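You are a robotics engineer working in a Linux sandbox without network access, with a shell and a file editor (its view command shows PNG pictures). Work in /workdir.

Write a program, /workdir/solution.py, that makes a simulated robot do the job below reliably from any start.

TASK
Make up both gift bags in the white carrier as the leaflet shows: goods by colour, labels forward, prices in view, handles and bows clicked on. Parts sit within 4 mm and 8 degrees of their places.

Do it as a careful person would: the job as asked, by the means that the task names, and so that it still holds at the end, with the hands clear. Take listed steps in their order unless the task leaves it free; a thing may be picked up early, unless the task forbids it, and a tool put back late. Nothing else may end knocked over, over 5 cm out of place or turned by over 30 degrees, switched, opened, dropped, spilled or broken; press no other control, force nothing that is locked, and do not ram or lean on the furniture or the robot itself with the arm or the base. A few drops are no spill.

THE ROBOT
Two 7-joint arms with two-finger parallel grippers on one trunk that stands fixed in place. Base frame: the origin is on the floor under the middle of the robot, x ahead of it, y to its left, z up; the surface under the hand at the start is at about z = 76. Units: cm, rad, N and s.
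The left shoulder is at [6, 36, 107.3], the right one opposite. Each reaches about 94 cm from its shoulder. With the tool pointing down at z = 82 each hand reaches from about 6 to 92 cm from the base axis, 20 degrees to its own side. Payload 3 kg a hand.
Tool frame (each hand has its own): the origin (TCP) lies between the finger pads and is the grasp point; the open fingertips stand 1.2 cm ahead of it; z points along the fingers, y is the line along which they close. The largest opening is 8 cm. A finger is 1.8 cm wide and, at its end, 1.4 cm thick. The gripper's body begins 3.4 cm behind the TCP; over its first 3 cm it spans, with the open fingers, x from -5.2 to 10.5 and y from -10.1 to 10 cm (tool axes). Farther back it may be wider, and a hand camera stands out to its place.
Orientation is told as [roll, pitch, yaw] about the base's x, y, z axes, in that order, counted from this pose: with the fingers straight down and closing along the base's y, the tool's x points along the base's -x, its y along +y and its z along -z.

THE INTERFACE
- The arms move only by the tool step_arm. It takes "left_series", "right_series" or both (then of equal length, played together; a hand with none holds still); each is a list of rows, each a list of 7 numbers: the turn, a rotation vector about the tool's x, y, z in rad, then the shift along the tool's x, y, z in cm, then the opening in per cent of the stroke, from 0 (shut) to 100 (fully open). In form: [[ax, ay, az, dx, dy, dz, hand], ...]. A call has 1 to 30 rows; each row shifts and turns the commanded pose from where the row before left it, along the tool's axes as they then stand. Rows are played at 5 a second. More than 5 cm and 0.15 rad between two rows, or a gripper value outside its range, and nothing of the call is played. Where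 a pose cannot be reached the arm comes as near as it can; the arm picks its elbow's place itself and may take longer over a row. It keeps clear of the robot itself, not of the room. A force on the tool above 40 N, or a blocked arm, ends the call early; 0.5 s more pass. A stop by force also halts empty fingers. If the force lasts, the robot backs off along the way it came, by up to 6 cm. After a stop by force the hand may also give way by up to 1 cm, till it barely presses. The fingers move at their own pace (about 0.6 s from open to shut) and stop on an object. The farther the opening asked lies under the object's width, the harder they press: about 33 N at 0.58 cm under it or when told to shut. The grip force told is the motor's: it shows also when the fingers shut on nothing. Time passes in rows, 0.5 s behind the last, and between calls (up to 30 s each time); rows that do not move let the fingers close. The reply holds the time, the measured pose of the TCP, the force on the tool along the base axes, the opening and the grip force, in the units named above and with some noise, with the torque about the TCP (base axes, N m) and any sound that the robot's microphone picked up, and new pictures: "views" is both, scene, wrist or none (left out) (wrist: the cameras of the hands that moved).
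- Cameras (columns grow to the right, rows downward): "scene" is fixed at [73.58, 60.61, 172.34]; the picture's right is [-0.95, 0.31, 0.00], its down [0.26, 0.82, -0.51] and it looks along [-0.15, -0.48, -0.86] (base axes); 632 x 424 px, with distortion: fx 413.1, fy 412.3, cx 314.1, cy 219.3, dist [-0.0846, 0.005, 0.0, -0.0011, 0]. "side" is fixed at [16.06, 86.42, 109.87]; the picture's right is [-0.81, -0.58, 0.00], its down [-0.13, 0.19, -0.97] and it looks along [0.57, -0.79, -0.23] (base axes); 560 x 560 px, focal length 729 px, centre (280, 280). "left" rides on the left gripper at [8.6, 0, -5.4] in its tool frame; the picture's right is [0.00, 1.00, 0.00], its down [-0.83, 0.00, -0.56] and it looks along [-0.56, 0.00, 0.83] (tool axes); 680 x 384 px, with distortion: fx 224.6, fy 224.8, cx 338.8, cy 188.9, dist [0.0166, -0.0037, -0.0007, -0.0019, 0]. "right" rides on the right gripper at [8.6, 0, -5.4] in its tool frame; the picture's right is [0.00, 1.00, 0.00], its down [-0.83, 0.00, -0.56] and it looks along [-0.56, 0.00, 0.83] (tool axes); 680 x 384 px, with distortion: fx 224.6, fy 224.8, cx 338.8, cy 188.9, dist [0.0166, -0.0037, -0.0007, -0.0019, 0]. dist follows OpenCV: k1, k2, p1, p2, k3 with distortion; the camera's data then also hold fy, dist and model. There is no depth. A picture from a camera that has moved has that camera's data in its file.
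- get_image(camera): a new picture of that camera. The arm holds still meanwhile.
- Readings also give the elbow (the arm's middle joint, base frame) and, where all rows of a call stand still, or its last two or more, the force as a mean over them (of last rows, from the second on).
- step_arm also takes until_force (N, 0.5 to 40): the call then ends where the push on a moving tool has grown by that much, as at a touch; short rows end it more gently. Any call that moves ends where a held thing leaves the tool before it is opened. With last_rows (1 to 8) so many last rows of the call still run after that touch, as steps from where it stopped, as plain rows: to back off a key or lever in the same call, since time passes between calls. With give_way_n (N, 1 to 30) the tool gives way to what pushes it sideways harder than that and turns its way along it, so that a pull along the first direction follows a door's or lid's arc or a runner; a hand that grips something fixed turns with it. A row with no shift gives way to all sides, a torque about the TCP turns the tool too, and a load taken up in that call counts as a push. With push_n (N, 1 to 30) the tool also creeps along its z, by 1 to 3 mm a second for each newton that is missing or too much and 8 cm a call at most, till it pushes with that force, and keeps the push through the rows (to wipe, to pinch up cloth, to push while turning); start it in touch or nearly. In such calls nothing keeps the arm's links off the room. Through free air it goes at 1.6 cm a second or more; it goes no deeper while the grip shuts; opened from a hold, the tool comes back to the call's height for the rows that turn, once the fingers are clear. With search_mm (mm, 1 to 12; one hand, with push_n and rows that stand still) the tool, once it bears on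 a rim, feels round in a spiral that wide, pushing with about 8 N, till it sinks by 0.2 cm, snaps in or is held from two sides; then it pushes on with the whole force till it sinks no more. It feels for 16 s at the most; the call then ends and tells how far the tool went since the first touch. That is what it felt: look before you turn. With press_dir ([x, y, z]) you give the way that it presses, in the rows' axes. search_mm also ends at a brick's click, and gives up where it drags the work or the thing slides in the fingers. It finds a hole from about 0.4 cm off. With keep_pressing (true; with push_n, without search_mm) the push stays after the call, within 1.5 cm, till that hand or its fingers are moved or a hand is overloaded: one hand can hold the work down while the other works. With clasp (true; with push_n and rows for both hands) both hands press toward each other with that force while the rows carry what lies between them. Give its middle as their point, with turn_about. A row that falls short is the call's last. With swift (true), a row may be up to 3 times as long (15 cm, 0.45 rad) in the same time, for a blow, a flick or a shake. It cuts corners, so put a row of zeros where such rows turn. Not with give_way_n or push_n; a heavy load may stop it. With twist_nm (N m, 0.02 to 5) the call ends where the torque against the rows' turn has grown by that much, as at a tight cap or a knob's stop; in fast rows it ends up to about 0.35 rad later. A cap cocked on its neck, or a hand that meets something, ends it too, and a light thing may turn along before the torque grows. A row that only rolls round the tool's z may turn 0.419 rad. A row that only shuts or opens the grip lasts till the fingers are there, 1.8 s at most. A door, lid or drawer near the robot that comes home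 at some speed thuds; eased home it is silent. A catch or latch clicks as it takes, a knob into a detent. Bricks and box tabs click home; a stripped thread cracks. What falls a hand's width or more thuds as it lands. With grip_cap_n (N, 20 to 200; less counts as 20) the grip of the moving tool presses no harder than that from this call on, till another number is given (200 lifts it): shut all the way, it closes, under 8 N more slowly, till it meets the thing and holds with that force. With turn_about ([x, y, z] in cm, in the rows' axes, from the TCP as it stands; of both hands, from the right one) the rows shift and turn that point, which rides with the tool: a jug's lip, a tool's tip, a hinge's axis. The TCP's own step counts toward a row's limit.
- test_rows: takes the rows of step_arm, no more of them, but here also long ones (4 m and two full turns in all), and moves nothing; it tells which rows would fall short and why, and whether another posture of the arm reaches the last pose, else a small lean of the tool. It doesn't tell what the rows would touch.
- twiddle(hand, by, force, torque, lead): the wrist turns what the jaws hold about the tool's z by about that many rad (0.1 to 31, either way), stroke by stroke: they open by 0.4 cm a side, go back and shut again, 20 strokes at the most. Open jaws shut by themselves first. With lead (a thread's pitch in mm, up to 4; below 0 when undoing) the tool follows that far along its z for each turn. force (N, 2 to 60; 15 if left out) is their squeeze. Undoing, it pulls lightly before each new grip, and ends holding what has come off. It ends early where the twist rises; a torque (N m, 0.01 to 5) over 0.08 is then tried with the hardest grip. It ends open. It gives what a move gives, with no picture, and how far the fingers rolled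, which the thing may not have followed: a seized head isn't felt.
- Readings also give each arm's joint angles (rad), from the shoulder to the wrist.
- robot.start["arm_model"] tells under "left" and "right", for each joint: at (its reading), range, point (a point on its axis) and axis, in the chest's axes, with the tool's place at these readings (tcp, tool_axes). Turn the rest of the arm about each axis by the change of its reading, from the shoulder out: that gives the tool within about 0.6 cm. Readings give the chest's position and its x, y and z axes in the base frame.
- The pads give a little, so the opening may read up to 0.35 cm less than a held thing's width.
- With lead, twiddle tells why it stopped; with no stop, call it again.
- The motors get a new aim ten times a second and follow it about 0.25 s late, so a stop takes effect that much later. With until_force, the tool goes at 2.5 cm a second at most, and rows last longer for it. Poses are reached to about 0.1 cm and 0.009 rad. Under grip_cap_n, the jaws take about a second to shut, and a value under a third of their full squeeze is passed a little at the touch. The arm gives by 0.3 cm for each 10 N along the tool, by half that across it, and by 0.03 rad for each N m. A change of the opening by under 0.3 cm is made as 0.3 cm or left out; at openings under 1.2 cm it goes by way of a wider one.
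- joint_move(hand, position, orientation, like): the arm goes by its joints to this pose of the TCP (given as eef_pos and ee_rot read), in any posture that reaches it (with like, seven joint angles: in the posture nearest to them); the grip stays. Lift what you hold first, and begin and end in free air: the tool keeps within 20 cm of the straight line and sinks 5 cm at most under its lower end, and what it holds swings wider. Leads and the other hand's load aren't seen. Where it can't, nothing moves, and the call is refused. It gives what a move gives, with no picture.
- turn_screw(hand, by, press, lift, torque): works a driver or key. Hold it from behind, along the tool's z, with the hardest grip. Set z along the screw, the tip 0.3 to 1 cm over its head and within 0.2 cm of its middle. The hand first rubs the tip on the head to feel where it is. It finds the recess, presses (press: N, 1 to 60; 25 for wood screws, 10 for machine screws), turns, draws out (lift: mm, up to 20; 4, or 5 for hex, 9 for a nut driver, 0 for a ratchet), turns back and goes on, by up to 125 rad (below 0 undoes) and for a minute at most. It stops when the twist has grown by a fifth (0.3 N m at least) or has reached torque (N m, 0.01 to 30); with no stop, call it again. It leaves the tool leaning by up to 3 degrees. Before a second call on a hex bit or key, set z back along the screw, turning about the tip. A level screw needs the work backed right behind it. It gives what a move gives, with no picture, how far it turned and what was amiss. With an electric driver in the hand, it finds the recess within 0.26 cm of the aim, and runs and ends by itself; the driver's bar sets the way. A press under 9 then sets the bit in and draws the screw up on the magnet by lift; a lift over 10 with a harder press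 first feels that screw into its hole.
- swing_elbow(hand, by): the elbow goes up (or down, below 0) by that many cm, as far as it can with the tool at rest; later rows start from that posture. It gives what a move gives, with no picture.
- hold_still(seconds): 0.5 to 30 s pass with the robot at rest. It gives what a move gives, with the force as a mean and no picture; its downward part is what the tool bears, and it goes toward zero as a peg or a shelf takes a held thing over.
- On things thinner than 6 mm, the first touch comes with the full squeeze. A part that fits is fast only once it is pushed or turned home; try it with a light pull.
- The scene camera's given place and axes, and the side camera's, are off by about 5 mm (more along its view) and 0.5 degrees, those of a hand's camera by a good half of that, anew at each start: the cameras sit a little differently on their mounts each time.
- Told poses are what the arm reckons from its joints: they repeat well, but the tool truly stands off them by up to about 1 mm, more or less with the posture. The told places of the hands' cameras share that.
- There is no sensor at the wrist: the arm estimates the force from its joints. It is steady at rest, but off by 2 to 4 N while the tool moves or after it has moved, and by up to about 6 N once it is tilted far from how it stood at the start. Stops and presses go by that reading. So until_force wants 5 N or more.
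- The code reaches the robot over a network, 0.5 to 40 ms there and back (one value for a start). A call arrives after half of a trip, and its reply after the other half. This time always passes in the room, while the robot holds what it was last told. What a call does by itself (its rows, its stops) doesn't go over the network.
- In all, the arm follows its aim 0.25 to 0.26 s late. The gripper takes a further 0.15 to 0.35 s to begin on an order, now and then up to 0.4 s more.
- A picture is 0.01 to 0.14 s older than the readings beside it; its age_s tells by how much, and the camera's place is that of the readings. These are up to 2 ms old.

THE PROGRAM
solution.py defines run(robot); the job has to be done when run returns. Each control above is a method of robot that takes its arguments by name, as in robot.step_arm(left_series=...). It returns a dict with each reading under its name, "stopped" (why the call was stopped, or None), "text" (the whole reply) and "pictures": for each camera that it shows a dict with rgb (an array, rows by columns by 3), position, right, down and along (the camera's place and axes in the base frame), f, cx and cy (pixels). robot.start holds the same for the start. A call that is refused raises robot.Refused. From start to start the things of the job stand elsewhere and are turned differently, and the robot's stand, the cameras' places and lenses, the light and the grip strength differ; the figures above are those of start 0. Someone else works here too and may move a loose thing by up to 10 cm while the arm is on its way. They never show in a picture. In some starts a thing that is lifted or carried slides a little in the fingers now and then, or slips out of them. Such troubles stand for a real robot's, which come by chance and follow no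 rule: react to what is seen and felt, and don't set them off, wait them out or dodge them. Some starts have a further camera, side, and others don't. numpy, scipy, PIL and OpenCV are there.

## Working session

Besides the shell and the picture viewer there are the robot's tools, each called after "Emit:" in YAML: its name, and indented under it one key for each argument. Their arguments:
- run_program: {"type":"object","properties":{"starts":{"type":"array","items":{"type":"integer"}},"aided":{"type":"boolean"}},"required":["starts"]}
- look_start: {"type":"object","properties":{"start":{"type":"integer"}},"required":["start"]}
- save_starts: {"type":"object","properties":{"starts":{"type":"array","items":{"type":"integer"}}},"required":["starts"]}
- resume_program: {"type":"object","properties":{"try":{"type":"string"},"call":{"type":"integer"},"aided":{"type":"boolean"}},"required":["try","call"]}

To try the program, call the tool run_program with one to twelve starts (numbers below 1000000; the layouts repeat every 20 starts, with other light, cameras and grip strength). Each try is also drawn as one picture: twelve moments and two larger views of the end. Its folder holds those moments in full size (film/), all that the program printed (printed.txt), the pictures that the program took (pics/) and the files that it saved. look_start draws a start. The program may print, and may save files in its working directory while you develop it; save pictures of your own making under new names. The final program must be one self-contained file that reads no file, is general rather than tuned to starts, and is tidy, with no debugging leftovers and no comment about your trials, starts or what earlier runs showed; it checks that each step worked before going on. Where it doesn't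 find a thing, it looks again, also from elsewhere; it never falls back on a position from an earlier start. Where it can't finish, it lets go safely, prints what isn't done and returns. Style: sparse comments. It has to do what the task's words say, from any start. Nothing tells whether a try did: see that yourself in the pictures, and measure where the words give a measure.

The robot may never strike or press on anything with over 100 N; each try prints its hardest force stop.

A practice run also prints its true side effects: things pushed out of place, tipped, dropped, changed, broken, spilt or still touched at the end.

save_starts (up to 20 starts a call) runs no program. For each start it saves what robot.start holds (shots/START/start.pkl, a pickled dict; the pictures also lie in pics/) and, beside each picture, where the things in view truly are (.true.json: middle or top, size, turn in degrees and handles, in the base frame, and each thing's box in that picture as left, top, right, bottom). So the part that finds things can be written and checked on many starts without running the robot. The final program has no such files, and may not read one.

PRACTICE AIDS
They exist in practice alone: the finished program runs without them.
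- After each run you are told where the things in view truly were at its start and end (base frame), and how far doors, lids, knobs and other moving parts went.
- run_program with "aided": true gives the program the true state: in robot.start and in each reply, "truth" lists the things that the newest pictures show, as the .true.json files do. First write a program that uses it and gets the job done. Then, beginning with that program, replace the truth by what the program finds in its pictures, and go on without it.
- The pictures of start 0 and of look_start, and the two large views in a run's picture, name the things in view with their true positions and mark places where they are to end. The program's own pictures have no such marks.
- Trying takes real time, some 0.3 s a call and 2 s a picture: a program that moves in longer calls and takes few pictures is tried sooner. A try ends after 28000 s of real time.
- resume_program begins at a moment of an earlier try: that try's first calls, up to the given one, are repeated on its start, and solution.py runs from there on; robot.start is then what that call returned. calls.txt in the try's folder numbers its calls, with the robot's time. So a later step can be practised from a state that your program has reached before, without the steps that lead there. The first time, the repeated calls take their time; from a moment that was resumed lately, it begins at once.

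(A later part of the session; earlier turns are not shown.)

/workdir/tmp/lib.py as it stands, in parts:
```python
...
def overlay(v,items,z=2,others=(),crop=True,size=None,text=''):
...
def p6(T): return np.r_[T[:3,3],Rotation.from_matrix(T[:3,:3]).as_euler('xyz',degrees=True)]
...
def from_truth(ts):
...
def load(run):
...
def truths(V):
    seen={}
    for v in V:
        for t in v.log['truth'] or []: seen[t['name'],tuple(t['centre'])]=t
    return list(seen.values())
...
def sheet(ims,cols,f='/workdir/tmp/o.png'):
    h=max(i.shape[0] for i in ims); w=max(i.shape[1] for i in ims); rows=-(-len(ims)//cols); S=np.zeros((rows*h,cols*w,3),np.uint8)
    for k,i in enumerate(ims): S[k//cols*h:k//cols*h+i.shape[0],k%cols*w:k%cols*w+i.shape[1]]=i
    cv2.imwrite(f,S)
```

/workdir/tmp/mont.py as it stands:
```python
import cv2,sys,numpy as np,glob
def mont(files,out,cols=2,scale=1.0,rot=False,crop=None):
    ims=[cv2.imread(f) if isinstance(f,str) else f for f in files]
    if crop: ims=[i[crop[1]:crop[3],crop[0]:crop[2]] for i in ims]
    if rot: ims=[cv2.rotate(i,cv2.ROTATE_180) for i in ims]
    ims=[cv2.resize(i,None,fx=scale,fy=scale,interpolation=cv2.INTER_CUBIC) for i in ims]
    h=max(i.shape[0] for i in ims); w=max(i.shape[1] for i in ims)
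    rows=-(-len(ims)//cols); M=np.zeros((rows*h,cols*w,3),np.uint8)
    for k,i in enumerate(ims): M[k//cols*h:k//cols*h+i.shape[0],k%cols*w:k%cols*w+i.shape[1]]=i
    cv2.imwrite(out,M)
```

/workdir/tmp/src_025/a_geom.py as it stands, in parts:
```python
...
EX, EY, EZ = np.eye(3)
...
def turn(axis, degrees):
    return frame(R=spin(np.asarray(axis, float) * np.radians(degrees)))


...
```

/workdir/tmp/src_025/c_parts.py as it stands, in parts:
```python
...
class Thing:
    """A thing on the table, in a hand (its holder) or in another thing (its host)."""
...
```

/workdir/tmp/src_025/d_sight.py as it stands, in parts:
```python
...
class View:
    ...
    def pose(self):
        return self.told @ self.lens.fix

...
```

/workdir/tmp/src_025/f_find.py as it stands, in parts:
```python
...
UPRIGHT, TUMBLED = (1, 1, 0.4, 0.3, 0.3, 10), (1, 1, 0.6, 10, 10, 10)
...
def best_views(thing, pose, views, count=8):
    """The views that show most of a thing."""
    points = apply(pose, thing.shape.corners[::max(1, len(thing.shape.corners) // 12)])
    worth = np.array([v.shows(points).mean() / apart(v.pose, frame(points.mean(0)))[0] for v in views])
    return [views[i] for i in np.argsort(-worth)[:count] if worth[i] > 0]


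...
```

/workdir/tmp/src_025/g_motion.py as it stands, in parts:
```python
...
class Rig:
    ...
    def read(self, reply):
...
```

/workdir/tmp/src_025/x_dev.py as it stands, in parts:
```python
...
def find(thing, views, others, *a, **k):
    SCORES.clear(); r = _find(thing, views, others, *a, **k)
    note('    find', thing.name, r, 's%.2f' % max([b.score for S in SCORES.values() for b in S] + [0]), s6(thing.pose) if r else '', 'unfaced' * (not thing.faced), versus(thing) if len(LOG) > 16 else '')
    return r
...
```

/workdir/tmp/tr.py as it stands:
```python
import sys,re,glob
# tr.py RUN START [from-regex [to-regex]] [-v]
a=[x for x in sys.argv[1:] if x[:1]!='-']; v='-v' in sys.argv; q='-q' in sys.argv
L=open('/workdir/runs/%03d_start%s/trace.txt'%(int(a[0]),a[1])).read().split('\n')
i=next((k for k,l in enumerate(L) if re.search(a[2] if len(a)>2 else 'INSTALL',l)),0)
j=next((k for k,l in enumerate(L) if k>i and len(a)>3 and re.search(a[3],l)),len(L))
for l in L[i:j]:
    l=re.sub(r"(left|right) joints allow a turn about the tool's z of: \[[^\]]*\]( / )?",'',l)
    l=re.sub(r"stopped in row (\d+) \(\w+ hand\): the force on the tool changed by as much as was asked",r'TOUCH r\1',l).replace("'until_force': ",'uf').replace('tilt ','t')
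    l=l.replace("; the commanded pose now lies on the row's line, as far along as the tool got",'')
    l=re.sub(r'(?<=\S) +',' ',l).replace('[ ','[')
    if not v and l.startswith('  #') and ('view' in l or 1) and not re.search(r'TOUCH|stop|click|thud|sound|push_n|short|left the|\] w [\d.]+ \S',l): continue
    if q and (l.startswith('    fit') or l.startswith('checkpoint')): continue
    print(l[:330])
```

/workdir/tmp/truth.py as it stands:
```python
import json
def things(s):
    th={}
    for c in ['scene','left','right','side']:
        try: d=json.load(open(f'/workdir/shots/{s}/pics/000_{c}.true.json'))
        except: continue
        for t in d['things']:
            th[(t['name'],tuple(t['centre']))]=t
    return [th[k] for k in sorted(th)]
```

```bash
cd /workdir && grep -n "reach\|swing\|joint_move\|INSTALL" runs/025_start161/trace.txt | cut -c1-260 | head -50
```

```text
56:ORANGE TOTE INSTALL
167:PURPLE TOTE INSTALL
204:FLAG INSTALL
243:ORANGE POUF INSTALL
282:FLAG INSTALL
321:PURPLE POUF INSTALL
359:PURPLE GEL INSTALL
532:  #375 820.8 r joint_move {'hand': 'right'} [ 40.01 -44.03 112.  ] F [-1.   0.4 -0.1] w 8.0 
704:ORANGE GEL INSTALL
740:PURPLE MIST INSTALL
760:  #541 1226.6 r joint_move {'hand': 'right'} [ 40.02 -43.98 112.05] F [-0.6  0.  -0.5] w 8.0 
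853:ORANGE MIST INSTALL
890:PURPLE GEL INSTALL
894:  #640 1429.3 r 15  [ 76.22 -14.51 101.21] F [ 2.3  5.  -2.5] w 5.31 right hand out of reach, approached as far as the arm can: row 1 (row 1: the arm would meet the other arm; short by 0.4 cm and 0.0 rad)
895:  #641 1430.1 r swing_elbow {'hand': 'right', 'by': 20} [ 76.23 -14.5  101.27] F [ 1.9  4.6 -2.5] w 5.31 right hand out of reach, approached as far as the arm can: row 1
896:  #642 1430.9 r 15  [ 76.23 -14.5  101.27] F [ 2.   4.5 -2.6] w 5.31 right hand out of reach, approached as far as the arm can: row 1 (row 1: the arm would meet the other arm; short by 1.9 cm and 0.035 rad)
897:  #643 1431.6 r 4  [ 76.26 -14.56 101.45] F [ 2.9  4.1 -3.2] w 5.31 right hand out of reach, approached as far as the arm can: row 1 (row 1: the arm would meet the other arm; short by 1.7 cm and 0.0 rad)
898:   !! seek Trouble the pose was not reached
900:PURPLE HANDLE INSTALL
903:  #644 1432.6 l 30  [ 66.1  -17.06 113.31] F [-0.3 -0.8  3.1] w 8.0 left hand out of reach, approached as far as the arm can: row 1 (row 1: the arm would meet the other arm; short by 1.1 cm and 0.017 rad)
904:  #645 1433.4 l swing_elbow {'hand': 'left', 'by': 20} [ 66.1  -17.06 113.31] F [-0.3 -0.8  3.3] w 8.0 left hand out of reach, approached as far as the arm can: row 1
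905:  #646 1434.2 l 30  [ 66.1  -17.06 113.31] F [-0.3 -0.8  3.2] w 8.0 left hand out of reach, approached as far as the arm can: row 1 (row 1: the arm would meet the other arm; short by 1.0 cm and 0.0 rad)
906:  #647 1435.0 r 15  [ 76.26 -14.57 101.47] F [ 2.9  4.4 -3.1] w 5.31 right hand out of reach, approached as far as the arm can: row 1 (row 1: the arm would meet the other arm; short by 2.0 cm and 0.035 rad)
907:  #648 1435.8 r swing_elbow {'hand': 'right', 'by': 20} [ 76.26 -14.57 101.47] F [ 3.   4.2 -3.2] w 5.31 right hand out of reach, approached as far as the arm can: row 1
908:  #649 1436.5 r 15  [ 76.26 -14.57 101.47] F [ 3.   4.3 -3.3] w 5.31 right hand out of reach, approached as far as the arm can: row 1 (row 1: the arm would meet the other arm; short by 2.0 cm and 0.035 rad)
909:  #650 1438.7 r 24  [ 77.54 -19.6  100.57] F [-1.7  2.1 -0.4] w 2.41 right hand out of reach, approached as far as the arm can: row 6 (row 6: the arm would meet the other arm; short by 0.4 cm and 0.052 rad)
910:  #651 1439.5 r swing_elbow {'hand': 'right', 'by': 20} [ 77.58 -19.58 100.61] F [-1.8  1.7 -0.2] w 2.41 right hand out of reach, approached as far as the arm can: row 1
911:  #652 1441.4 r 19  [ 78.1  -21.76 100.31] F [-0.9  1.7 -0.3] w 2.41 right hand out of reach, approached as far as the arm can: row 3 (row 3: the arm would meet the other arm; short by 0.4 cm and 0.052 rad)
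914:  #653 1442.5 l 30  [ 66.29 -16.87 113.12] F [ 4.6  1.7 -0.2] w 8.0 left hand out of reach, approached as far as the arm can: row 1 (row 1: the arm would meet the other arm; short by 1.3 cm and 0.017 rad)
915:  #654 1443.3 l swing_elbow {'hand': 'left', 'by': 20} [ 66.29 -16.87 113.13] F [ 4.5  1.7 -0.2] w 8.0 left hand out of reach, approached as far as the arm can: row 1
916:  #655 1444.1 l 30  [ 66.29 -16.87 113.13] F [ 4.6  1.7 -0.2] w 8.0 left hand out of reach, approached as far as the arm can: row 1 (row 1: the arm would meet the other arm; short by 1.1 cm and 0.0 rad)
917:  #656 1444.9 r 17  [ 78.09 -21.76 100.31] F [-0.8  2.  -0.3] w 2.41 right hand out of reach, approached as far as the arm can: row 1 (row 1: the arm would meet the other arm; short by 2.0 cm and 0.017 rad)
918:  #657 1445.7 r swing_elbow {'hand': 'right', 'by': 20} [ 78.09 -21.76 100.31] F [-0.9  1.8 -0.2] w 2.41 right hand out of reach, approached as far as the arm can: row 1
919:  #658 1446.4 r 17  [ 78.09 -21.76 100.31] F [-1.   1.9 -0.1] w 2.41 right hand out of reach, approached as far as the arm can: row 1 (row 1: the arm would meet the other arm; short by 2.0 cm and 0.017 rad)
920:  #659 1447.2 r 18  [ 78.09 -21.76 100.31] F [-0.8  1.8 -0.2] w 2.41 right hand out of reach, approached as far as the arm can: row 1 (row 1: the arm would meet the other arm; short by 0.6 cm and 0.052 rad)
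921:  #660 1448.0 r swing_elbow {'hand': 'right', 'by': 20} [ 78.09 -21.76 100.31] F [-0.9  1.8 -0.1] w 2.41 right hand out of reach, approached as far as the arm can: row 1
922:  #661 1448.8 r 18  [ 78.09 -21.76 100.31] F [-0.9  1.9 -0.1] w 2.41 right hand out of reach, approached as far as the arm can: row 1 (row 1: the arm would meet the other arm; short by 0.6 cm and 0.052 rad)
925:  #662 1449.8 l 30  [ 66.29 -16.87 113.13] F [ 4.5  1.7 -0.2] w 8.0 left hand out of reach, approached as far as the arm can: row 1 (row 1: the arm would meet the other arm; short by 1.1 cm and 0.0 rad)
926:  #663 1450.6 l swing_elbow {'hand': 'left', 'by': 20} [ 66.29 -16.87 113.13] F [ 4.6  1.8 -0.3] w 8.0 left hand out of reach, approached as far as the arm can: row 1
927:  #664 1451.4 l 30  [ 66.29 -16.87 113.13] F [ 4.6  1.8 -0.2] w 8.0 left hand out of reach, approached as far as the arm can: row 1 (row 1: the arm would meet the other arm; short by 1.1 cm and 0.0 rad)
928:  #665 1452.1 r 17  [ 78.09 -21.76 100.31] F [-0.7  1.9 -0.1] w 2.41 right hand out of reach, approached as far as the arm can: row 1 (row 1: the arm would meet the other arm; short by 2.0 cm and 0.017 rad)
929:  #666 1453.0 r swing_elbow {'hand': 'right', 'by': 20} [ 78.09 -21.76 100.31] F [-0.9  1.9 -0.2] w 2.41 right hand out of reach, approached as far as the arm can: row 1
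930:  #667 1453.7 r 17  [ 78.09 -21.76 100.31] F [-0.7  2.  -0.2] w 2.41 right hand out of reach, approached as far as the arm can: row 1 (row 1: the arm would meet the other arm; short by 2.0 cm and 0.017 rad)
931:  #668 1454.5 r 18  [ 78.09 -21.76 100.31] F [-0.7  1.9 -0.2] w 2.41 right hand out of reach, approached as far as the arm can: row 1 (row 1: the arm would meet the other arm; short by 0.6 cm and 0.052 rad)
932:  #669 1455.3 r swing_elbow {'hand': 'right', 'by': 20} [ 78.09 -21.76 100.31] F [-0.9  1.8 -0.2] w 2.41 right hand out of reach, approached as far as the arm can: row 1
933:  #670 1456.0 r 18  [ 78.09 -21.76 100.31] F [-0.7  2.  -0.2] w 2.41 right hand out of reach, approached as far as the arm can: row 1 (row 1: the arm would meet the other arm; short by 0.6 cm and 0.052 rad)
936:  #671 1457.0 l 30  [ 66.29 -16.87 113.13] F [ 4.6  1.8 -0.2] w 8.0 left hand out of reach, approached as far as the arm can: row 1 (row 1: the arm would meet the other arm; short by 1.1 cm and 0.0 rad)
937:  #672 1457.8 l swing_elbow {'hand': 'left', 'by': 20} [ 66.29 -16.87 113.13] F [ 4.5  1.8 -0.2] w 8.0 left hand out of reach, approached as far as the arm can: row 1
938:  #673 1458.7 l 30  [ 66.29 -16.87 113.13] F [ 4.6  1.7 -0.2] w 8.0 left hand out of reach, approached as far as the arm can: row 1 (row 1: the arm would meet the other arm; short by 1.1 cm and 0.0 rad)
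939:  #674 1459.4 r 17  [ 78.09 -21.76 100.31] F [-0.8  1.9 -0.1] w 2.41 right hand out of reach, approached as far as the arm can: row 1 (row 1: the arm would meet the other arm; short by 2.0 cm and 0.017 rad)
```

```bash
cd /workdir && grep -n "find" runs/025_start161/trace.txt | head -22 | cut -c1-200; sed -n 853,896p runs/025_start161/trace.txt | cut -c1-230; cat tmp/lib.py; cat tmp/vw.py
```

```text
38:    find leaflet True s4.19 [83.25 19.94 76.03|-0.1 -0.1 -90.1]  
39:    find carrier True s2.89 [74.03 -0.93 76.01|0.2 0.0 -90.0]  
40:    find flag True s2.29 [75.51 22.06 76.91|-2.5 -0.1 -89.8]  
41:    find flag True s1.64 [81.24 22.05 76.90|-0.9 -0.3 -90.3]  
42:    find purple tote True s0.61 [77.39 37.79 76.78|0.1 0.0 -90.0]  
43:    find orange tote True s0.60 [63.57 37.77 76.83|-0.1 -0.1 -89.9]  
44:    find purple gel True s0.45 [84.94 -21.31 76.23|-1.2 0.2 106.1]  
45:    find orange gel True s0.47 [70.10 -42.68 76.76|0.3 0.6 -85.9]  
46:    find purple pouf True s0.91 [61.04 22.83 76.78|-0.2 -0.1 -89.2]  
47:    find orange pouf True s0.90 [68.72 22.85 76.77|0.1 -0.2 -89.8]  
48:    find purple mist False s0.29   
49:    find orange mist True s0.65 [59.35 -33.72 76.91|-0.1 0.1 50.4]  
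50:    find purple handle True s0.65 [79.79 -33.47 76.76|-0.1 -0.0 -90.2]  
51:    find orange handle False s0.55   
52:    find purple bow True s0.69 [54.12 -20.73 76.70|70.3 -0.1 78.4]  
53:    find orange bow True s0.59 [70.84 -24.61 79.15|97.7 8.4 -96.8]  
54:    find purple mist True s0.34 [61.49 -43.18 76.38|0.3 0.4 78.3] unfaced 
55:    find orange handle True s0.55 [85.21 -33.44 76.75|-0.2 0.1 -90.0]  
119:    find orange tote True s0.63 [64.49 34.28 76.82|-0.1 -0.1 -90.2]  err [0.01 0.09 0.07] yaw -0.2 tilt 0.2/0
125:    find purple mist True s0.41 [61.33 -43.96 79.94|-0.5 6.0 66.8] unfaced err [-22.15 -21.4    3.09] yaw 163.8 tilt 6.0/0
418:    find purple gel True s0.34 [83.68 -21.61 75.55|-0.2 -0.3 7.5] unfaced err [21.83 21.31 -1.25] yaw 97.5 tilt 0.4/0
421:    find purple mist True s0.37 [60.98 -43.22 79.78|3.2 3.1 45.0] unfaced err [-22.08 -21.63   2.96] yaw 142.0 tilt 4.4/0
ORANGE MIST INSTALL
checkpoint 613
 orange mist fetch right seat c0.6 w3.1 [0.00 0.00 16.90|-180.0 0.0 -150.0]
  #614 1379.3 l 16  [ 40.03  44.09 111.82] F [1.9 0.  0. ] w 5.34 
  #615 1383.5 r 18  [ 59.32 -33.75  99.89] F [-1.2  1.6  1.1] w 5.31 
  #616 view 215 r
    fit [215] orange mist s0.58 n117 d [-0.05 0.07 0.04|0.1 0.2 0.0] err [-0.03  0.    0.15] yaw 1.1 tilt 0.3/0 
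  #617 1384.6 r 3  [ 59.26 -33.66  98.34] F [-0.8  0.3  0.9] w 5.31 
  #618 1386.5 r 7 {'until_force': 7} [ 59.27 -33.67  95.35] F [-0.6  0.3  1.6] w 5.31 
  #619 1388.5 r 7 {'until_force': 6} [ 59.25 -33.72  93.92] F [0.3 1.4 2.2] w 5.31 
  #620 1390.3 r 2  [ 59.25 -33.73  93.93] F [0.5 1.2 2.1] w 3.19 
  #621 1391.6 r 4  [ 59.24 -33.68  96.35] F [ 0.5 -0.5 -3. ] w 3.19 
 orange mist seat
  #622 1398.0 r 28  [ 76.94 -13.3  106.64] F [-0.6  1.7 -2.5] w 3.19 
  #623 view 216 r
  #624 1402.5 l 19  [64.71 -4.92 98.03] F [ 3.1  2.4 -2. ] w 8.0 
  #625 view 217 l
  #626 1409.2 l 30  [ 66.17 -17.03  89.42] F [ 3.3  2.  -0.5] w 8.0 
  #627 view 218 l
    fit [216, 217, 218] orange mist s0.57/0.60/0.57 n369 d [-0.08 0.06 -0.05|1.1 -0.2 -1.0] err [0.06 0.1  0.12] yaw 0.1 tilt 0.6/0 
    fit [216, 217, 218] orange tote s0.64/0.65/0.64 n910 d [0.05 -0.07 -0.07|0.2 -0.0 0.0] err [-0.02  0.08  0.08] yaw 0.0 tilt 0.2/0 
  #628 1410.7 r 2  [ 76.77 -13.31 106.5 ] F [ 0.2  1.7 -0.9] w 3.19 
  #629 1411.6 r 2 {'until_force': 6} [ 76.66 -13.38 106.49] F [ 0.3  1.8 -1.9] w 3.19 
  #630 1413.1 r 5 {'until_force': 6} [ 76.73 -13.34 104.76] F [-0.5  1.9 -1. ] w 3.19 
  #631 1414.4 r 4 {'until_force': 6} [ 76.75 -13.28 103.89] F [-1.   1.4 -1.1] w 3.19 
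  #632 1416.3 r 7 {'until_force': 6} [ 76.71 -13.34 102.71] F [ 0.3  1.2 -0.8] w 3.19 
  #633 1420.0 r 16 {'until_force': 6} [ 76.69 -13.44  95.23] F [-1.1  1.5 -1.6] w 3.19 
  #634 1422.0 r 10 {'until_force': 6} [ 76.7  -13.34  94.55] F [-2.2  1.3 -1.8] w 3.19 stopped in row 7 (right hand): the force on the tool changed by as much as was asked; the commanded pose now lies on the row's line, as far alo
   height 0.04
  #635 1423.4 r 2  [ 76.7  -13.34  94.55] F [-2.2  1.5  0.5] w 5.31 
  #636 1425.2 r 6  [ 76.68 -13.41 100.54] F [-0.7  0.7  0.3] w 5.31 
 orange mist verify
  #637 view 219 l
  #638 view 220 r
    fit [219, 220] orange mist s0.62/0.60/0.62 n220 d [0.05 -0.26 0.02|-0.9 0.2 -0.8] err [-0.08  0.04  0.13] yaw -0.1 tilt 0.8/0 
    fit [219, 220] orange tote s0.63/0.62/0.63 n488 d [0.03 -0.04 0.03|-0.2 -0.0 -0.4] err [0.03 0.04 0.11] yaw -0.3 tilt 0.2/0 
 = orange mist [0.01 -0.30 0.03|-0.6 0.1 -0.7] True real 1969s
PURPLE GEL INSTALL
checkpoint 638
 purple gel seek
  #639 1428.6 l 7  [ 66.3  -16.78 113.14] F [ 3.9  1.3 -0.2] w 8.0 
  #640 1429.3 r 15  [ 76.22 -14.51 101.21] F [ 2.3  5.  -2.5] w 5.31 right hand out of reach, approached as far as the arm can: row 1 (row 1: the arm would meet the other arm; short by 0.4 cm and 0.0 rad)
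  #641 1430.1 r swing_elbow {'hand': 'right', 'by': 20} [ 76.23 -14.5  101.27] F [ 1.9  4.6 -2.5] w 5.31 right hand out of reach, approached as far as the arm can: row 1
  #642 1430.9 r 15  [ 76.23 -14.5  101.27] F [ 2.   4.5 -2.6] w 5.31 right hand out of reach, approached as far as the arm can: row 1 (row 1: the arm would meet the other arm; short by 1.9 cm and 0.035 rad)
import pickle,sys,time,glob,os
sys.path.insert(0,'/workdir/tmp')
from mont import mont
for _f in sorted(glob.glob('/workdir/src/[a-m]_*.py')): exec(compile(open(_f).read(),_f,'exec'))
np.set_printoptions(precision=2,suppress=True,linewidth=170)
def bright(a,g=0.7): return np.clip((a/255.)**g*255,0,255).astype(np.uint8)
def oldviews(S):
    out=[]
    for s in S:
        L=Lens(); sc=[(fingers(round(s['w'],1)),s['T'])]
        if 'poses' in s:
            o='left' if s['hand']=='right' else 'right'; sc+=[(fingers(round(s['widths'][o],1)),s['poses'][o]),(PALM,s['poses'][o])]
        v=View(s['pic'],L,sc); L.fix=inv(v.told)@s['C']; L.white=np.float32({'left':(195,162,140),'right':(190,176,160)}[s['hand']]); v.tag=s['tag']; out.append(v)
    return out
def overlay(v,items,z=2,others=(),crop=True,size=None,text=''):
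    im=cv2.resize(bright(v.raw[...,::-1]),None,fx=z,fy=z,interpolation=cv2.INTER_CUBIC); U=[]
    for k,(sh,T) in enumerate(items):
        P=outline(sh,T,v.pose[:3,3])[0]
        if len(P): P=P[v.shows(P,[b for j,b in enumerate(items) if j!=k]+list(others))]
        for u in (v.project(P)+.5)*z-.5: cv2.circle(im,(int(round(u[0]*8)),int(round(u[1]*8))),6,[(0,255,0),(255,255,0),(0,0,255)][min(k,1)],-1,cv2.LINE_AA,3)
        if k==0: U=v.project(apply(T,sh.corners))*z
    if crop:
        lo,hi=np.clip(U.min(0),0,v.size*z),np.clip(U.max(0),0,v.size*z); c=(lo+hi)/2; r=int(max((hi-lo).max()/2*1.15,40))
        im=cv2.getRectSubPix(im,(2*r,2*r),(float(c[0]),float(c[1])))
        im=cv2.resize(im,(size or 480,)*2,interpolation=cv2.INTER_AREA if 2*r>(size or 480) else cv2.INTER_CUBIC)
    if v.pose[2,1]>-0.05: im=cv2.rotate(im,cv2.ROTATE_180)
    if text: cv2.putText(im,text,(5,16),0,0.5,(0,0,0),3); cv2.putText(im,text,(5,16),0,0.5,(0,255,255),1)
    return im
def rect(v,T,plane,lim,ppc=40,grid=1,label=''):
    ax,val=plane; u=np.arange(lim[0],lim[1],1/ppc); w=np.arange(lim[3],lim[2],-1/ppc); U,V=np.meshgrid(u,w)
    P=np.stack({'z':[U,V,0*U+val],'y':[U,0*U+val,V],'x':[0*U+val,U,V]}[ax],-1)
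    px=v.project(apply(T,P)).astype(np.float32)
    o=bright(cv2.remap(v.raw,px[...,0],px[...,1],cv2.INTER_CUBIC))[...,::-1].copy()
    for a in np.arange(np.ceil(lim[0]),lim[1],grid):
        for b in np.arange(np.ceil(lim[2]),lim[3],grid):
            cv2.drawMarker(o,(int(round((a-lim[0])*ppc)),int(round((lim[3]-b)*ppc))),(0,255,0) if a and b else (255,255,0),cv2.MARKER_CROSS,5,1)
        cv2.putText(o,'%g'%a,(int((a-lim[0])*ppc)-5,12),0,0.4,(255,0,0),1)
    for b in np.arange(np.ceil(lim[2]),lim[3],grid): cv2.putText(o,'%g'%b,(0,int((lim[3]-b)*ppc)+4),0,0.4,(255,0,0),1)
    cv2.putText(o,label+' %s=%g'%plane,(25,30),0,0.55,(0,0,0),2)
    return o
def p6(T): return np.r_[T[:3,3],Rotation.from_matrix(T[:3,:3]).as_euler('xyz',degrees=True)]
from truth import things as _things
NAMES={'gift tote':'tote','rose pouf':'pouf','shower gel':'gel','body mist':'mist','tote handle':'handle','clip bow':'bow','price flag':'flag','bag carrier':'carrier','bag leaflet':'leaflet'}
def from_truth(ts):
    out=[]
    for t in ts:
        k=[v for n,v in NAMES.items() if n in t['name']]
        if not k: continue
        k=k[0]; c={'purple':'purple','violet':'purple','orange':'orange','citrus':'orange'}.get(t['name'].split()[0])
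        if k=='leaflet': continue
        T=upright(*t['centre'],t['yaw'])@turn(EX,t['tilt'] if k!='flag' else -t['tilt'])@shift(0,0,-t['size'][2]/2)
        out.append(Thing(k,c,T))
    return out
OFFS={0:(0,0),1:(0,0),2:(5,5),3:(5,5),4:(0,0),5:(-5,-5),6:(0,10),7:(5,0),8:(5,5),9:(0,0),10:(5,0),11:(0,5),12:(5,5),13:(0,5),14:(5,-10),15:(-5,5),16:(5,-10),17:(0,-5),18:(0,-10),19:(-5,10)}
def load(run):
    run=glob.glob('/workdir/runs/%03d_*'%run)[0] if isinstance(run,int) else run
    V=[]; lenses={}
    for k,s in enumerate(pickle.load(open(run+'/log.pkl','rb'))):
        h=s['hand']; o='left' if h=='right' else 'right'
        if h not in lenses: lenses[h]=Lens(); lenses[h].fix,lenses[h].white=s['lens']
        sc=[(fingers(round(s['widths'][h],1)),s['poses'][h]),(fingers(round(s['widths'][o],1)),s['poses'][o]),(PALM,s['poses'][o])]
        v=View(dict(s['pic'],rgb=cv2.imdecode(s['png'],1)),lenses[h],sc); v.tag,v.id,v.hand,v.log=s['tag'],k,h,s; del s['png']
        v.things=[Thing(*t) for t in s['things'] if t[0] in SHAPES]; V.append(v)
    return V
def upr(v,txt=True):
    a=bright(v.raw[...,::-1]).copy()
    if v.pose[2,1]>-0.05: a=cv2.rotate(a,cv2.ROTATE_180)
    if txt: cv2.putText(a,f"{v.id} {v.hand[0]} {v.tag}",(10,20),0,0.7,(0,255,0),2)
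    return a
def get(v,name): return [t for t in v.things if t.name==name][0]
def truths(V):
    seen={}
    for v in V:
        for t in v.log['truth'] or []: seen[t['name'],tuple(t['centre'])]=t
    return list(seen.values())
def rig_at(V,k):
    """a Rig (no robot) as it stood at view k"""
    s=V[k].log; rig=Rig.__new__(Rig); rig.robot=None; rig.overview=V[:16]; rig.things=V[k].things
    rig.left,rig.right=rig.arms=[Arm(h) for h in HANDS]; rig.left.other,rig.right.other=rig.right,rig.left
    for a in rig.arms:
        a.aim=a.pose=s['poses'][a.name]; a.joints=s['joints'][a.name]; a.width=a.opening=s['widths'][a.name]; a.lens=[v for v in V if v.hand==a.name][0].lens
    survey_table(rig)
    return rig
def hold(rig,arm,part): arm.load,part.holder=part,arm; part.put(part.pose)
def sheet(ims,cols,f='/workdir/tmp/o.png'):
    h=max(i.shape[0] for i in ims); w=max(i.shape[1] for i in ims); rows=-(-len(ims)//cols); S=np.zeros((rows*h,cols*w,3),np.uint8)
    for k,i in enumerate(ims): S[k//cols*h:k//cols*h+i.shape[0],k%cols*w:k%cols*w+i.shape[1]]=i
    cv2.imwrite(f,S)
exec(open('/workdir/tmp/lib.py').read())
# vw.py RUN START 'name' size cols ids...   (name '-' = whole pictures)
V=load('/workdir/runs/%03d_start%s'%(int(sys.argv[1]),sys.argv[2])); name=sys.argv[3]; ims=[]
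for k in map(int,sys.argv[6:]):
    if name=='-': ims.append(cv2.resize(upr(V[k]),None,fx=float(sys.argv[4]),fy=float(sys.argv[4]),interpolation=cv2.INTER_AREA)); continue
    nxt=name.endswith('+'); t=get(V[min(len(V)-1,int(name.split('@')[1]))] if '@' in name else V[k],name.split('@')[0])
    ims.append(overlay(V[k],[(t.shape,t.pose)],3,size=int(sys.argv[4]),text=str(k)))
sheet(ims,int(sys.argv[5]))
```

```bash
cd /workdir && for k in gel mist; do echo $k; for f in runs/0{19,21,22,25}_start*/trace.txt; do awk '/INSTALL/{exit} /find .* '$k' /{printf "%s%s ", ($4=="True"?"":"F"), $5}' $f; echo -n "| "; done; echo; done
```

```text
gel
s0.40 s0.46 | s0.61 s0.54 | s0.56 s0.42 | s0.53 s0.53 | s0.58 s0.47 | s0.56 s0.56 | s0.50 s0.57 | s0.60 s0.47 | s0.49 s0.49 | s0.50 s0.58 | s0.47 s0.43 | s0.52 s0.56 | Fs0.39 s0.66 s0.61 | Fs0.42 s0.48 s0.64 | s0.66 s0.59 | s0.45 s0.60 | s0.56 Fs0.37 s0.51 | Fs0.34 Fs0.43 s0.54 s0.56 | s0.56 Fs0.37 s0.64 | s0.63 s0.49 | s0.57 s0.53 | s0.62 Fs0.44 s0.59 | s0.54 Fs0.43 s0.64 | Fs0.43 s0.48 s0.57 | s0.63 s0.54 | s0.63 s0.73 | s0.47 s0.46 | s0.52 s0.51 | s0.47 s0.54 | s0.49 Fs0.43 s0.58 | s0.51 s0.58 | s0.52 s0.61 | s0.54 s0.53 | Fs0.50 s0.54 s0.59 | s0.45 s0.50 | s0.55 s0.60 | Fs0.41 s0.65 s0.59 | s0.45 s0.47 | s0.66 s0.54 | Fs0.43 Fs0.43 s0.55 s0.62 | Fs0.43 Fs0.34 s0.62 s0.54 | Fs0.42 s0.45 s0.53 | s0.57 s0.52 | s0.61 Fs0.42 s0.50 | s0.53 s0.55 | s0.61 Fs0.39 s0.54 | s0.51 s0.59 | Fs0.54 s0.52 s0.56 | 
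mist
Fs0.30 s0.66 s0.38 | s0.72 s0.62 | s0.65 s0.60 | s0.51 s0.68 | s0.57 s0.67 | s0.63 s0.69 | s0.73 s0.65 | s0.65 s0.59 | s0.59 s0.71 | s0.77 s0.71 | s0.68 s0.67 | s0.70 s0.68 | s0.69 s0.68 | s0.82 s0.66 | s0.75 s0.69 | s0.62 s0.69 | s0.67 Fs0.35 s0.63 | Fs0.47 s0.68 s0.62 | s0.55 s0.68 | s0.63 s0.71 | s0.63 s0.69 | s0.66 Fs0.40 s0.50 | s0.70 s0.69 | s0.80 s0.63 | s0.69 s0.65 | s0.64 s0.60 | s0.54 s0.69 | s0.58 s0.68 | s0.76 s0.68 | s0.68 s0.68 | s0.71 s0.71 | s0.72 s0.68 | s0.52 s0.69 | s0.79 s0.71 | s0.56 s0.71 | s0.76 s0.71 | s0.67 s0.65 | Fs0.29 s0.65 s0.34 | s0.75 s0.64 | Fs0.43 s0.69 s0.65 | s0.66 s0.65 | Fs0.45 s0.66 s0.60 | s0.57 s0.71 | s0.62 s0.67 | s0.61 s0.70 | s0.61 Fs0.35 s0.47 | s0.66 s0.63 | s0.78 s0.69 | 
```

```bash
cd /workdir && cat > tmp/t11.py <<'EOF'
exec(open('/workdir/tmp/lib.py').read())
V=load('/workdir/runs/025_start161'); views=V[:16]
known=[t for t in V[16].things if t.kind in ('leaflet','carrier','flag','tote')]
_ref=refined
def refined(thing,pose,views,others,spread,reach=10):
    b=_ref(thing,pose,views,others,spread,reach); print('  ',thing.name,p6(pose),'->',p6(b.pose),'s%.2f n%d'%(b.score,b.support)); return b
g=Thing('gel','purple'); find(g,views,known); print(p6(g.pose),g.faced)
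g=Thing('mist','purple'); find(g,views,known); print(p6(g.pose),g.faced)
tr={t.name:t for t in from_truth(truths(V[:16]))}
ims=[]
for n in ('purple gel','purple mist'):
    t=tr[n]; T=t.pose@turn(EZ,0)
    refined(t,T,views,known,UPRIGHT)
    for v in best_views(t,T,views): ims.append(overlay(v,[(t.shape,T)],3,size=220,text=str(v.id)))
sheet(ims,8)
EOF
python tmp/t11.py
```

```text
   purple gel [ 62.  -42.8  76.8   0.    0.   90. ] -> [ 61.46 -42.87  76.83   1.12   0.04  89.87] s0.40 n529
   purple gel [ 83.2 -21.2  76.    0.    0.  -15. ] -> [ 84.62 -21.42  76.31   0.01  -0.72  13.88] s0.47 n646
   purple gel [ 58.  -34.6  78.2  90.    0.  180. ] -> [ 55.52 -34.53  80.71 106.2  -36.85 159.78] s0.19 n315
   purple gel [ 47.91 -30.89  78.2   90.     0.   135.  ] -> [ 47.73 -30.81  78.21  92.88  19.96 135.21] s0.20 n357
   purple gel [58.4 -7.8 78.2 90.   0.   0. ] -> [ 58.23  -7.55  79.09  95.19 -18.25  -1.83] s0.16 n322
   purple gel [ 84.62 -21.42  76.31  -0.72  -0.01 103.88] -> [ 84.84 -21.81  76.38  -0.63   1.07 156.07] s0.38 n614
   purple gel [ 84.62 -21.42  76.31  -0.5   -0.51  58.88] -> [ 84.51 -21.59  76.51  -0.26  -1.29   9.66] s0.42 n640
   purple gel [ 84.62 -21.42  76.31   0.51  -0.5  -31.12] -> [ 84.52 -21.56  76.67   0.53  -0.92   3.  ] s0.39 n631
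   purple gel [ 84.62 -21.42  76.31  -0.71  -0.08  97.88] -> [ 84.95 -21.3   76.24  -1.23   0.18 106.23] s0.27 n468
[ 84.95 -21.3   76.24  -1.23   0.18 106.23] True
   purple mist [ 84.  -21.6  76.9   0.    0.  120. ] -> [ 83.73 -21.6   76.9    0.43  -0.04 108.68] s0.76 n1183
   purple mist [ 58.  -13.5  78.2  90.    0.    0. ] -> [ 58.37 -13.85  78.64  92.42  10.08  -0.89] s0.25 n379
   purple mist [ 58.4 -28.1  78.2  90.    0.  180. ] -> [ 58.12 -28.45  78.39  87.08   6.62 178.97] s0.12 n193
   purple mist [ 58.4 -24.9  78.2  90.    0.  180. ] -> [ 58.14 -24.54  77.86  89.54  -2.29 177.65] s0.14 n222
   purple mist [ 83.73 -21.6   76.9   -0.41  -0.14 -95.32] -> [ 83.71 -21.6   76.86  -0.26  -0.12 -98.41] s0.81 n2042
[ 83.71 -21.6   76.86  -0.26  -0.12 -98.41] True
   purple gel [ 61.8 -42.9  76.8   0.    0.  -90. ] -> [ 61.53 -42.88  76.85  -0.89  -0.09 -90.46] s0.53 n795
   purple mist [ 83.8 -21.6  76.8   0.    0.  -97. ] -> [ 83.73 -21.59  76.87  -0.17  -0.09 -98.44] s0.80 n2049
```

View /workdir/tmp/o.png

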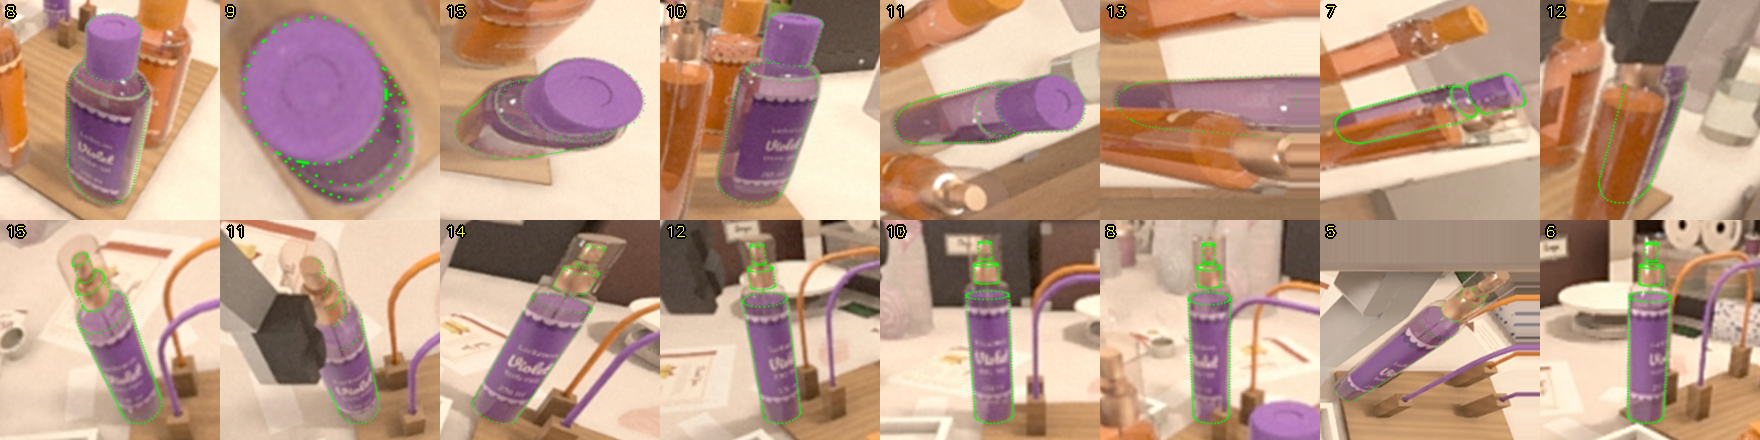

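```bash
cd /workdir && grep -c "would meet" runs/0{19,21,22,25}_start*/trace.txt | grep -v ":0"; python tmp/tr.py 025 165 "ORANGE HANDLE INSTALL" -v | grep -v "fit \[" | cut -c1-200 | head -70
```

```text
runs/019_start81/trace.txt:5
runs/021_start123/trace.txt:1
runs/022_start137/trace.txt:1
runs/022_start139/trace.txt:4
runs/022_start151/trace.txt:1
runs/025_start161/trace.txt:111
ORANGE HANDLE INSTALL
checkpoint 349
 orange handle fetch right seat c0.7 w0.5 [0.00 0.00 15.80|180.0 0.0 0.0]
  #350 711.9 l 11 [39.91 43.97 111.94] F [0. 0.1 -0.2] w 8.0 
  #351 715.9 r 17 [81.39 -38.68 98.47] F [-1. 1.2 0. ] w 2.4 
  #352 view 93 r
  #353 717.0 r 3 [81.36 -38.68 97.05] F [-1.9 0.8 1.2] w 2.4 
  #354 718.9 r 7 {uf7} [81.44 -38.74 94.01] F [-2.1 0.4 2. ] w 2.4 
  #355 720.6 r 6 {uf6} [81.46 -38.71 92.61] F [-0.5 -1.4 0. ] w 2.4 
  #356 721.9 r 2 [81.47 -38.73 92.63] F [-1.2 -0.6 2.8] w 0.52 
  #357 723.8 r 7 [81.5 -38.75 98.14] F [-1.1 0.8 -0.9] w 0.52 
 orange handle seat
  #358 726.8 r 18 [73.68 -20.61 113.95] F [-1.3 0.6 0.4] w 0.0 heard: thud / stopped in row 10 (right hand): the held thing left the tool; the commanded pose is now the measured one
   !! seat Trouble stopped in row 10 (right hand): the held thing left the tool; the commanded pose is now the measured one
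  #359 727.9 r 3 [73.7 -20.63 113.92] F [-1.2 1.5 0.8] w 0.0 
  #360 729.2 r 2 [73.7 -20.63 113.92] F [-1.4 1.5 0.9] w 2.4 
  #361 731.1 r 7 [73.71 -20.55 119.88] F [-0.7 1.2 -1. ] w 2.4 
 orange handle seek
  #362 734.4 r 14 [40.01 -44.01 111.99] F [-0.2 1.3 2.1] w 2.4 
  #363 738.9 r 18 [73.6 -37.3 90.36] F [-0.5 -1. 1.1] w 8.0 
  #364 view 94 r
  #365 746.2 r 30 [54.24 -19.27 103.79] F [-1.5 0.7 0.4] w 8.0 
  #366 749.9 r 16 [62.47 -9.57 103.49] F [-0.3 1.8 1.2] w 8.0 
  #367 view 95 r
  #368 756.9 r 30 [79.43 -42.22 93.35] F [1.3 0. -0.1] w 8.0 
  #369 757.8 r 2 [79.4 -42.27 93.35] F [0.7 0. -0.5] w 8.0 
  #370 view 96 r
  #371 762.3 r 18 [54.23 -31.94 93.39] F [-0.3 0.4 -0.2] w 8.0 
  #372 view 97 r
  #373 769.3 r 30 [74.41 -18.06 126.88] F [-2. 1.2 0.1] w 8.0 
  #374 771.0 r 6 [82.34 -18.33 116.64] F [-0.1 -1. 0.5] w 8.0 
  #375 view 98 r
  #376 777.4 r 29 [40.04 -44.05 112.03] F [-2.8 1.1 0.4] w 8.0 
  #377 779.8 l 9 [51.88 46.3 102.35] F [-0.2 0.2 0. ] w 8.0 
  #378 view 99 l
  #379 782.1 l 9 [66.24 40.67 105.45] F [-0.1 0.4 -1.1] w 8.0 
  #380 view 100 l
  #381 785.9 l 16 [47.08 26.52 99.39] F [-0.2 -0.3 0.1] w 8.0 
  #382 view 101 l
  #383 789.5 l 15 [71.16 25.01 105.73] F [0. 0.8 -1.4] w 8.0 
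  #384 view 102 l
  #385 793.0 l 15 [53.55 10.39 101.74] F [-0.5 0. 0.1] w 8.0 
  #386 view 103 l
  #387 796.8 l 16 [68.22 8.05 103.9 ] F [1. 0.1 -1.3] w 8.0 
  #388 view 104 l
  #389 799.6 l 11 [50.69 9.78 100.85] F [-0.1 -0.2 0.9] w 8.0 
  #390 view 105 l
  #391 802.1 l 10 [62.69 29.94 109.56] F [-0.1 0.1 0. ] w 8.0 
  #392 view 106 l
  #393 804.3 l 8 [39.86 44.01 111.93] F [0.7 -0.3 -1.1] w 8.0 
  #394 806.6 r 9 [52.11 -46.32 102.47] F [-0.8 -0.7 1.9] w 8.0 
  #395 view 107 r
  #396 809.0 r 9 [66.32 -40.62 105.5 ] F [-1.7 -0.2 -0.2] w 8.0 
  #397 view 108 r
  #398 813.0 r 17 [47.16 -26.56 99.52] F [-1.9 1.2 0.7] w 8.0 
  #399 view 109 r
  #400 815.9 r 12 [53.58 -10.41 101.8 ] F [-1.6 1.8 1.2] w 8.0 
  #401 view 110 r
  #402 819.5 r 15 [50.74 -9.78 100.88] F [-1.3 0.2 0.8] w 8.0 
  #403 view 111 r
  #404 822.0 r 10 [62.76 -29.9 109.59] F [-2.1 0.9 1.6] w 8.0 
  #405 view 112 r
  #406 824.2 r 8 [40.11 -44.08 111.96] F [-0.6 1.3 1.1] w 8.0 
    find orange handle False s0.38 err [-5.98 -27.47 22.36] yaw 179.5 t0.5/163
   !! seek Trouble the orange handle was not found
 = orange handle None False real 1296s
ORANGE HANDLE INSTALL
checkpoint 406
 orange handle seek
  #407 832.4 l 10 [51.32 49.62 104.4 ] F [-0.7 0. 0.7] w 8.0 
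```

```bash
cd /workdir && grep -B3 -A2 "would meet" runs/021_start123/trace.txt runs/022_start137/trace.txt runs/022_start151/trace.txt -h | cut -c1-230; grep -n "find orange handle" runs/025_start165/trace.txt | cut -c1-200; ls runs/025_start165/film
```

```text
    fit [95, 96] purple mist s0.69/0.68 n400 d [-0.12 0.01 0.05|0.1 0.1 0.6] err [-0.02 -0.03  0.05] yaw -0.4 tilt 0.1/0 
 purple mist fetch left seat c0.9 w3.1 [0.00 0.00 16.90|180.0 15.0 -150.0]
  #341 709.0 r 17  [ 40.06 -44.01 112.08] F [-0.9  0.1 -0.9] w 5.29 
  #342 711.1 l 30  [ 39.01  -9.88 104.94] F [-1.5 -1.7 -3.6] w 5.29 left hand out of reach, approached as far as the arm can: row 7 (row 7: the arm would meet the other arm; short by 3.8 cm and 0.017 rad)
   !! fetch Trouble no free way for the left hand
 purple mist fetch left seat c0.9 w3.1 [0.00 0.00 16.90|-180.0 15.0 -135.0]
--
  #152 353.1 r 30  [ 44.71 -43.33  99.57] F [-1.6  0.2 -0.5] w 7.99 
  #153 358.6 r 25  [ 55.04 -17.03  88.29] F [-3.8  1.   0. ] w 7.99 
  #154 view 52 r
  #155 363.0 r 30  [ 41.38 -25.33 106.87] F [-1.9 -0.6  1.2] w 7.99 right hand out of reach, approached as far as the arm can: row 15 (row 15: the arm would meet the robot's body; short by 2.1 cm and 0.017 rad)
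  #156 369.9 r 30  [ 75.1  -38.82 106.62] F [-0.1 -0.9  2.2] w 7.99 
  #157 371.6 r 6  [ 76.79 -35.4  103.93] F [-0.7 -1.6  3.7] w 7.99 
--
FLAG INSTALL
checkpoint 206
 flag fetch left seat c4.9 w4.2 [0.00 0.00 8.20|180.0 15.0 -90.0]
  #207 463.4 r 30  [ 32.1   -9.97 111.65] F [ 1.8 -0.8 -1.9] w 8.01 right hand out of reach, approached as far as the arm can: row 13 (row 13: the arm would meet the robot's body; short by 1.2 cm and 0.07 rad)
  #208 467.4 l 17  [ 40.03  44.03 112.01] F [1.5 0.9 0.5] w 5.46 
  #209 474.0 r 30  [ 38.93 -43.33 107.22] F [-0.5 -2.8 -0.8] w 8.01 
51:    find orange handle False s0.56   
56:    find orange handle True s0.58 [81.26 -38.62 76.79|-0.3 0.2 -91.0]  
575:    find orange handle False s0.38   err [ -5.98 -27.47  22.36] yaw 179.5 tilt 0.5/163
617:    find orange handle True s0.49 [90.31 1.70 88.36|-146.3 -61.8 97.9]  err [5.37 0.22 1.23] yaw 7.9 tilt 113.2/163
627:    find orange handle False s0.36   err [5.37 0.22 1.23] yaw 7.9 tilt 113.2/163
683:    find orange handle True s0.54 [83.90 -1.62 85.49|70.6 70.8 174.5]  err [ 2.48 -0.48  2.49] yaw 84.5 tilt 83.7/163
697:    find orange handle False s0.15   err [ 2.48 -0.48  2.49] yaw 84.5 tilt 83.7/163
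723:    find orange handle False s0.15   err [ 2.39 -0.64  2.88] yaw 93.0 tilt 87.4/163
749:    find orange handle False s0.19   err [ 2.05 -0.61  3.44] yaw 93.7 tilt 88.5/163
775:    find orange handle False s0.19   err [ 2.17 -0.69  3.27] yaw 90.9 tilt 87.6/163
00_0s.png
01_40s.png
02_106s.png
03_174s.png
04_246s.png
05_355s.png
06_495s.png
07_683s.png
08_895s.png
09_1105s.png
10_1291s.png
11_1474s.png
```

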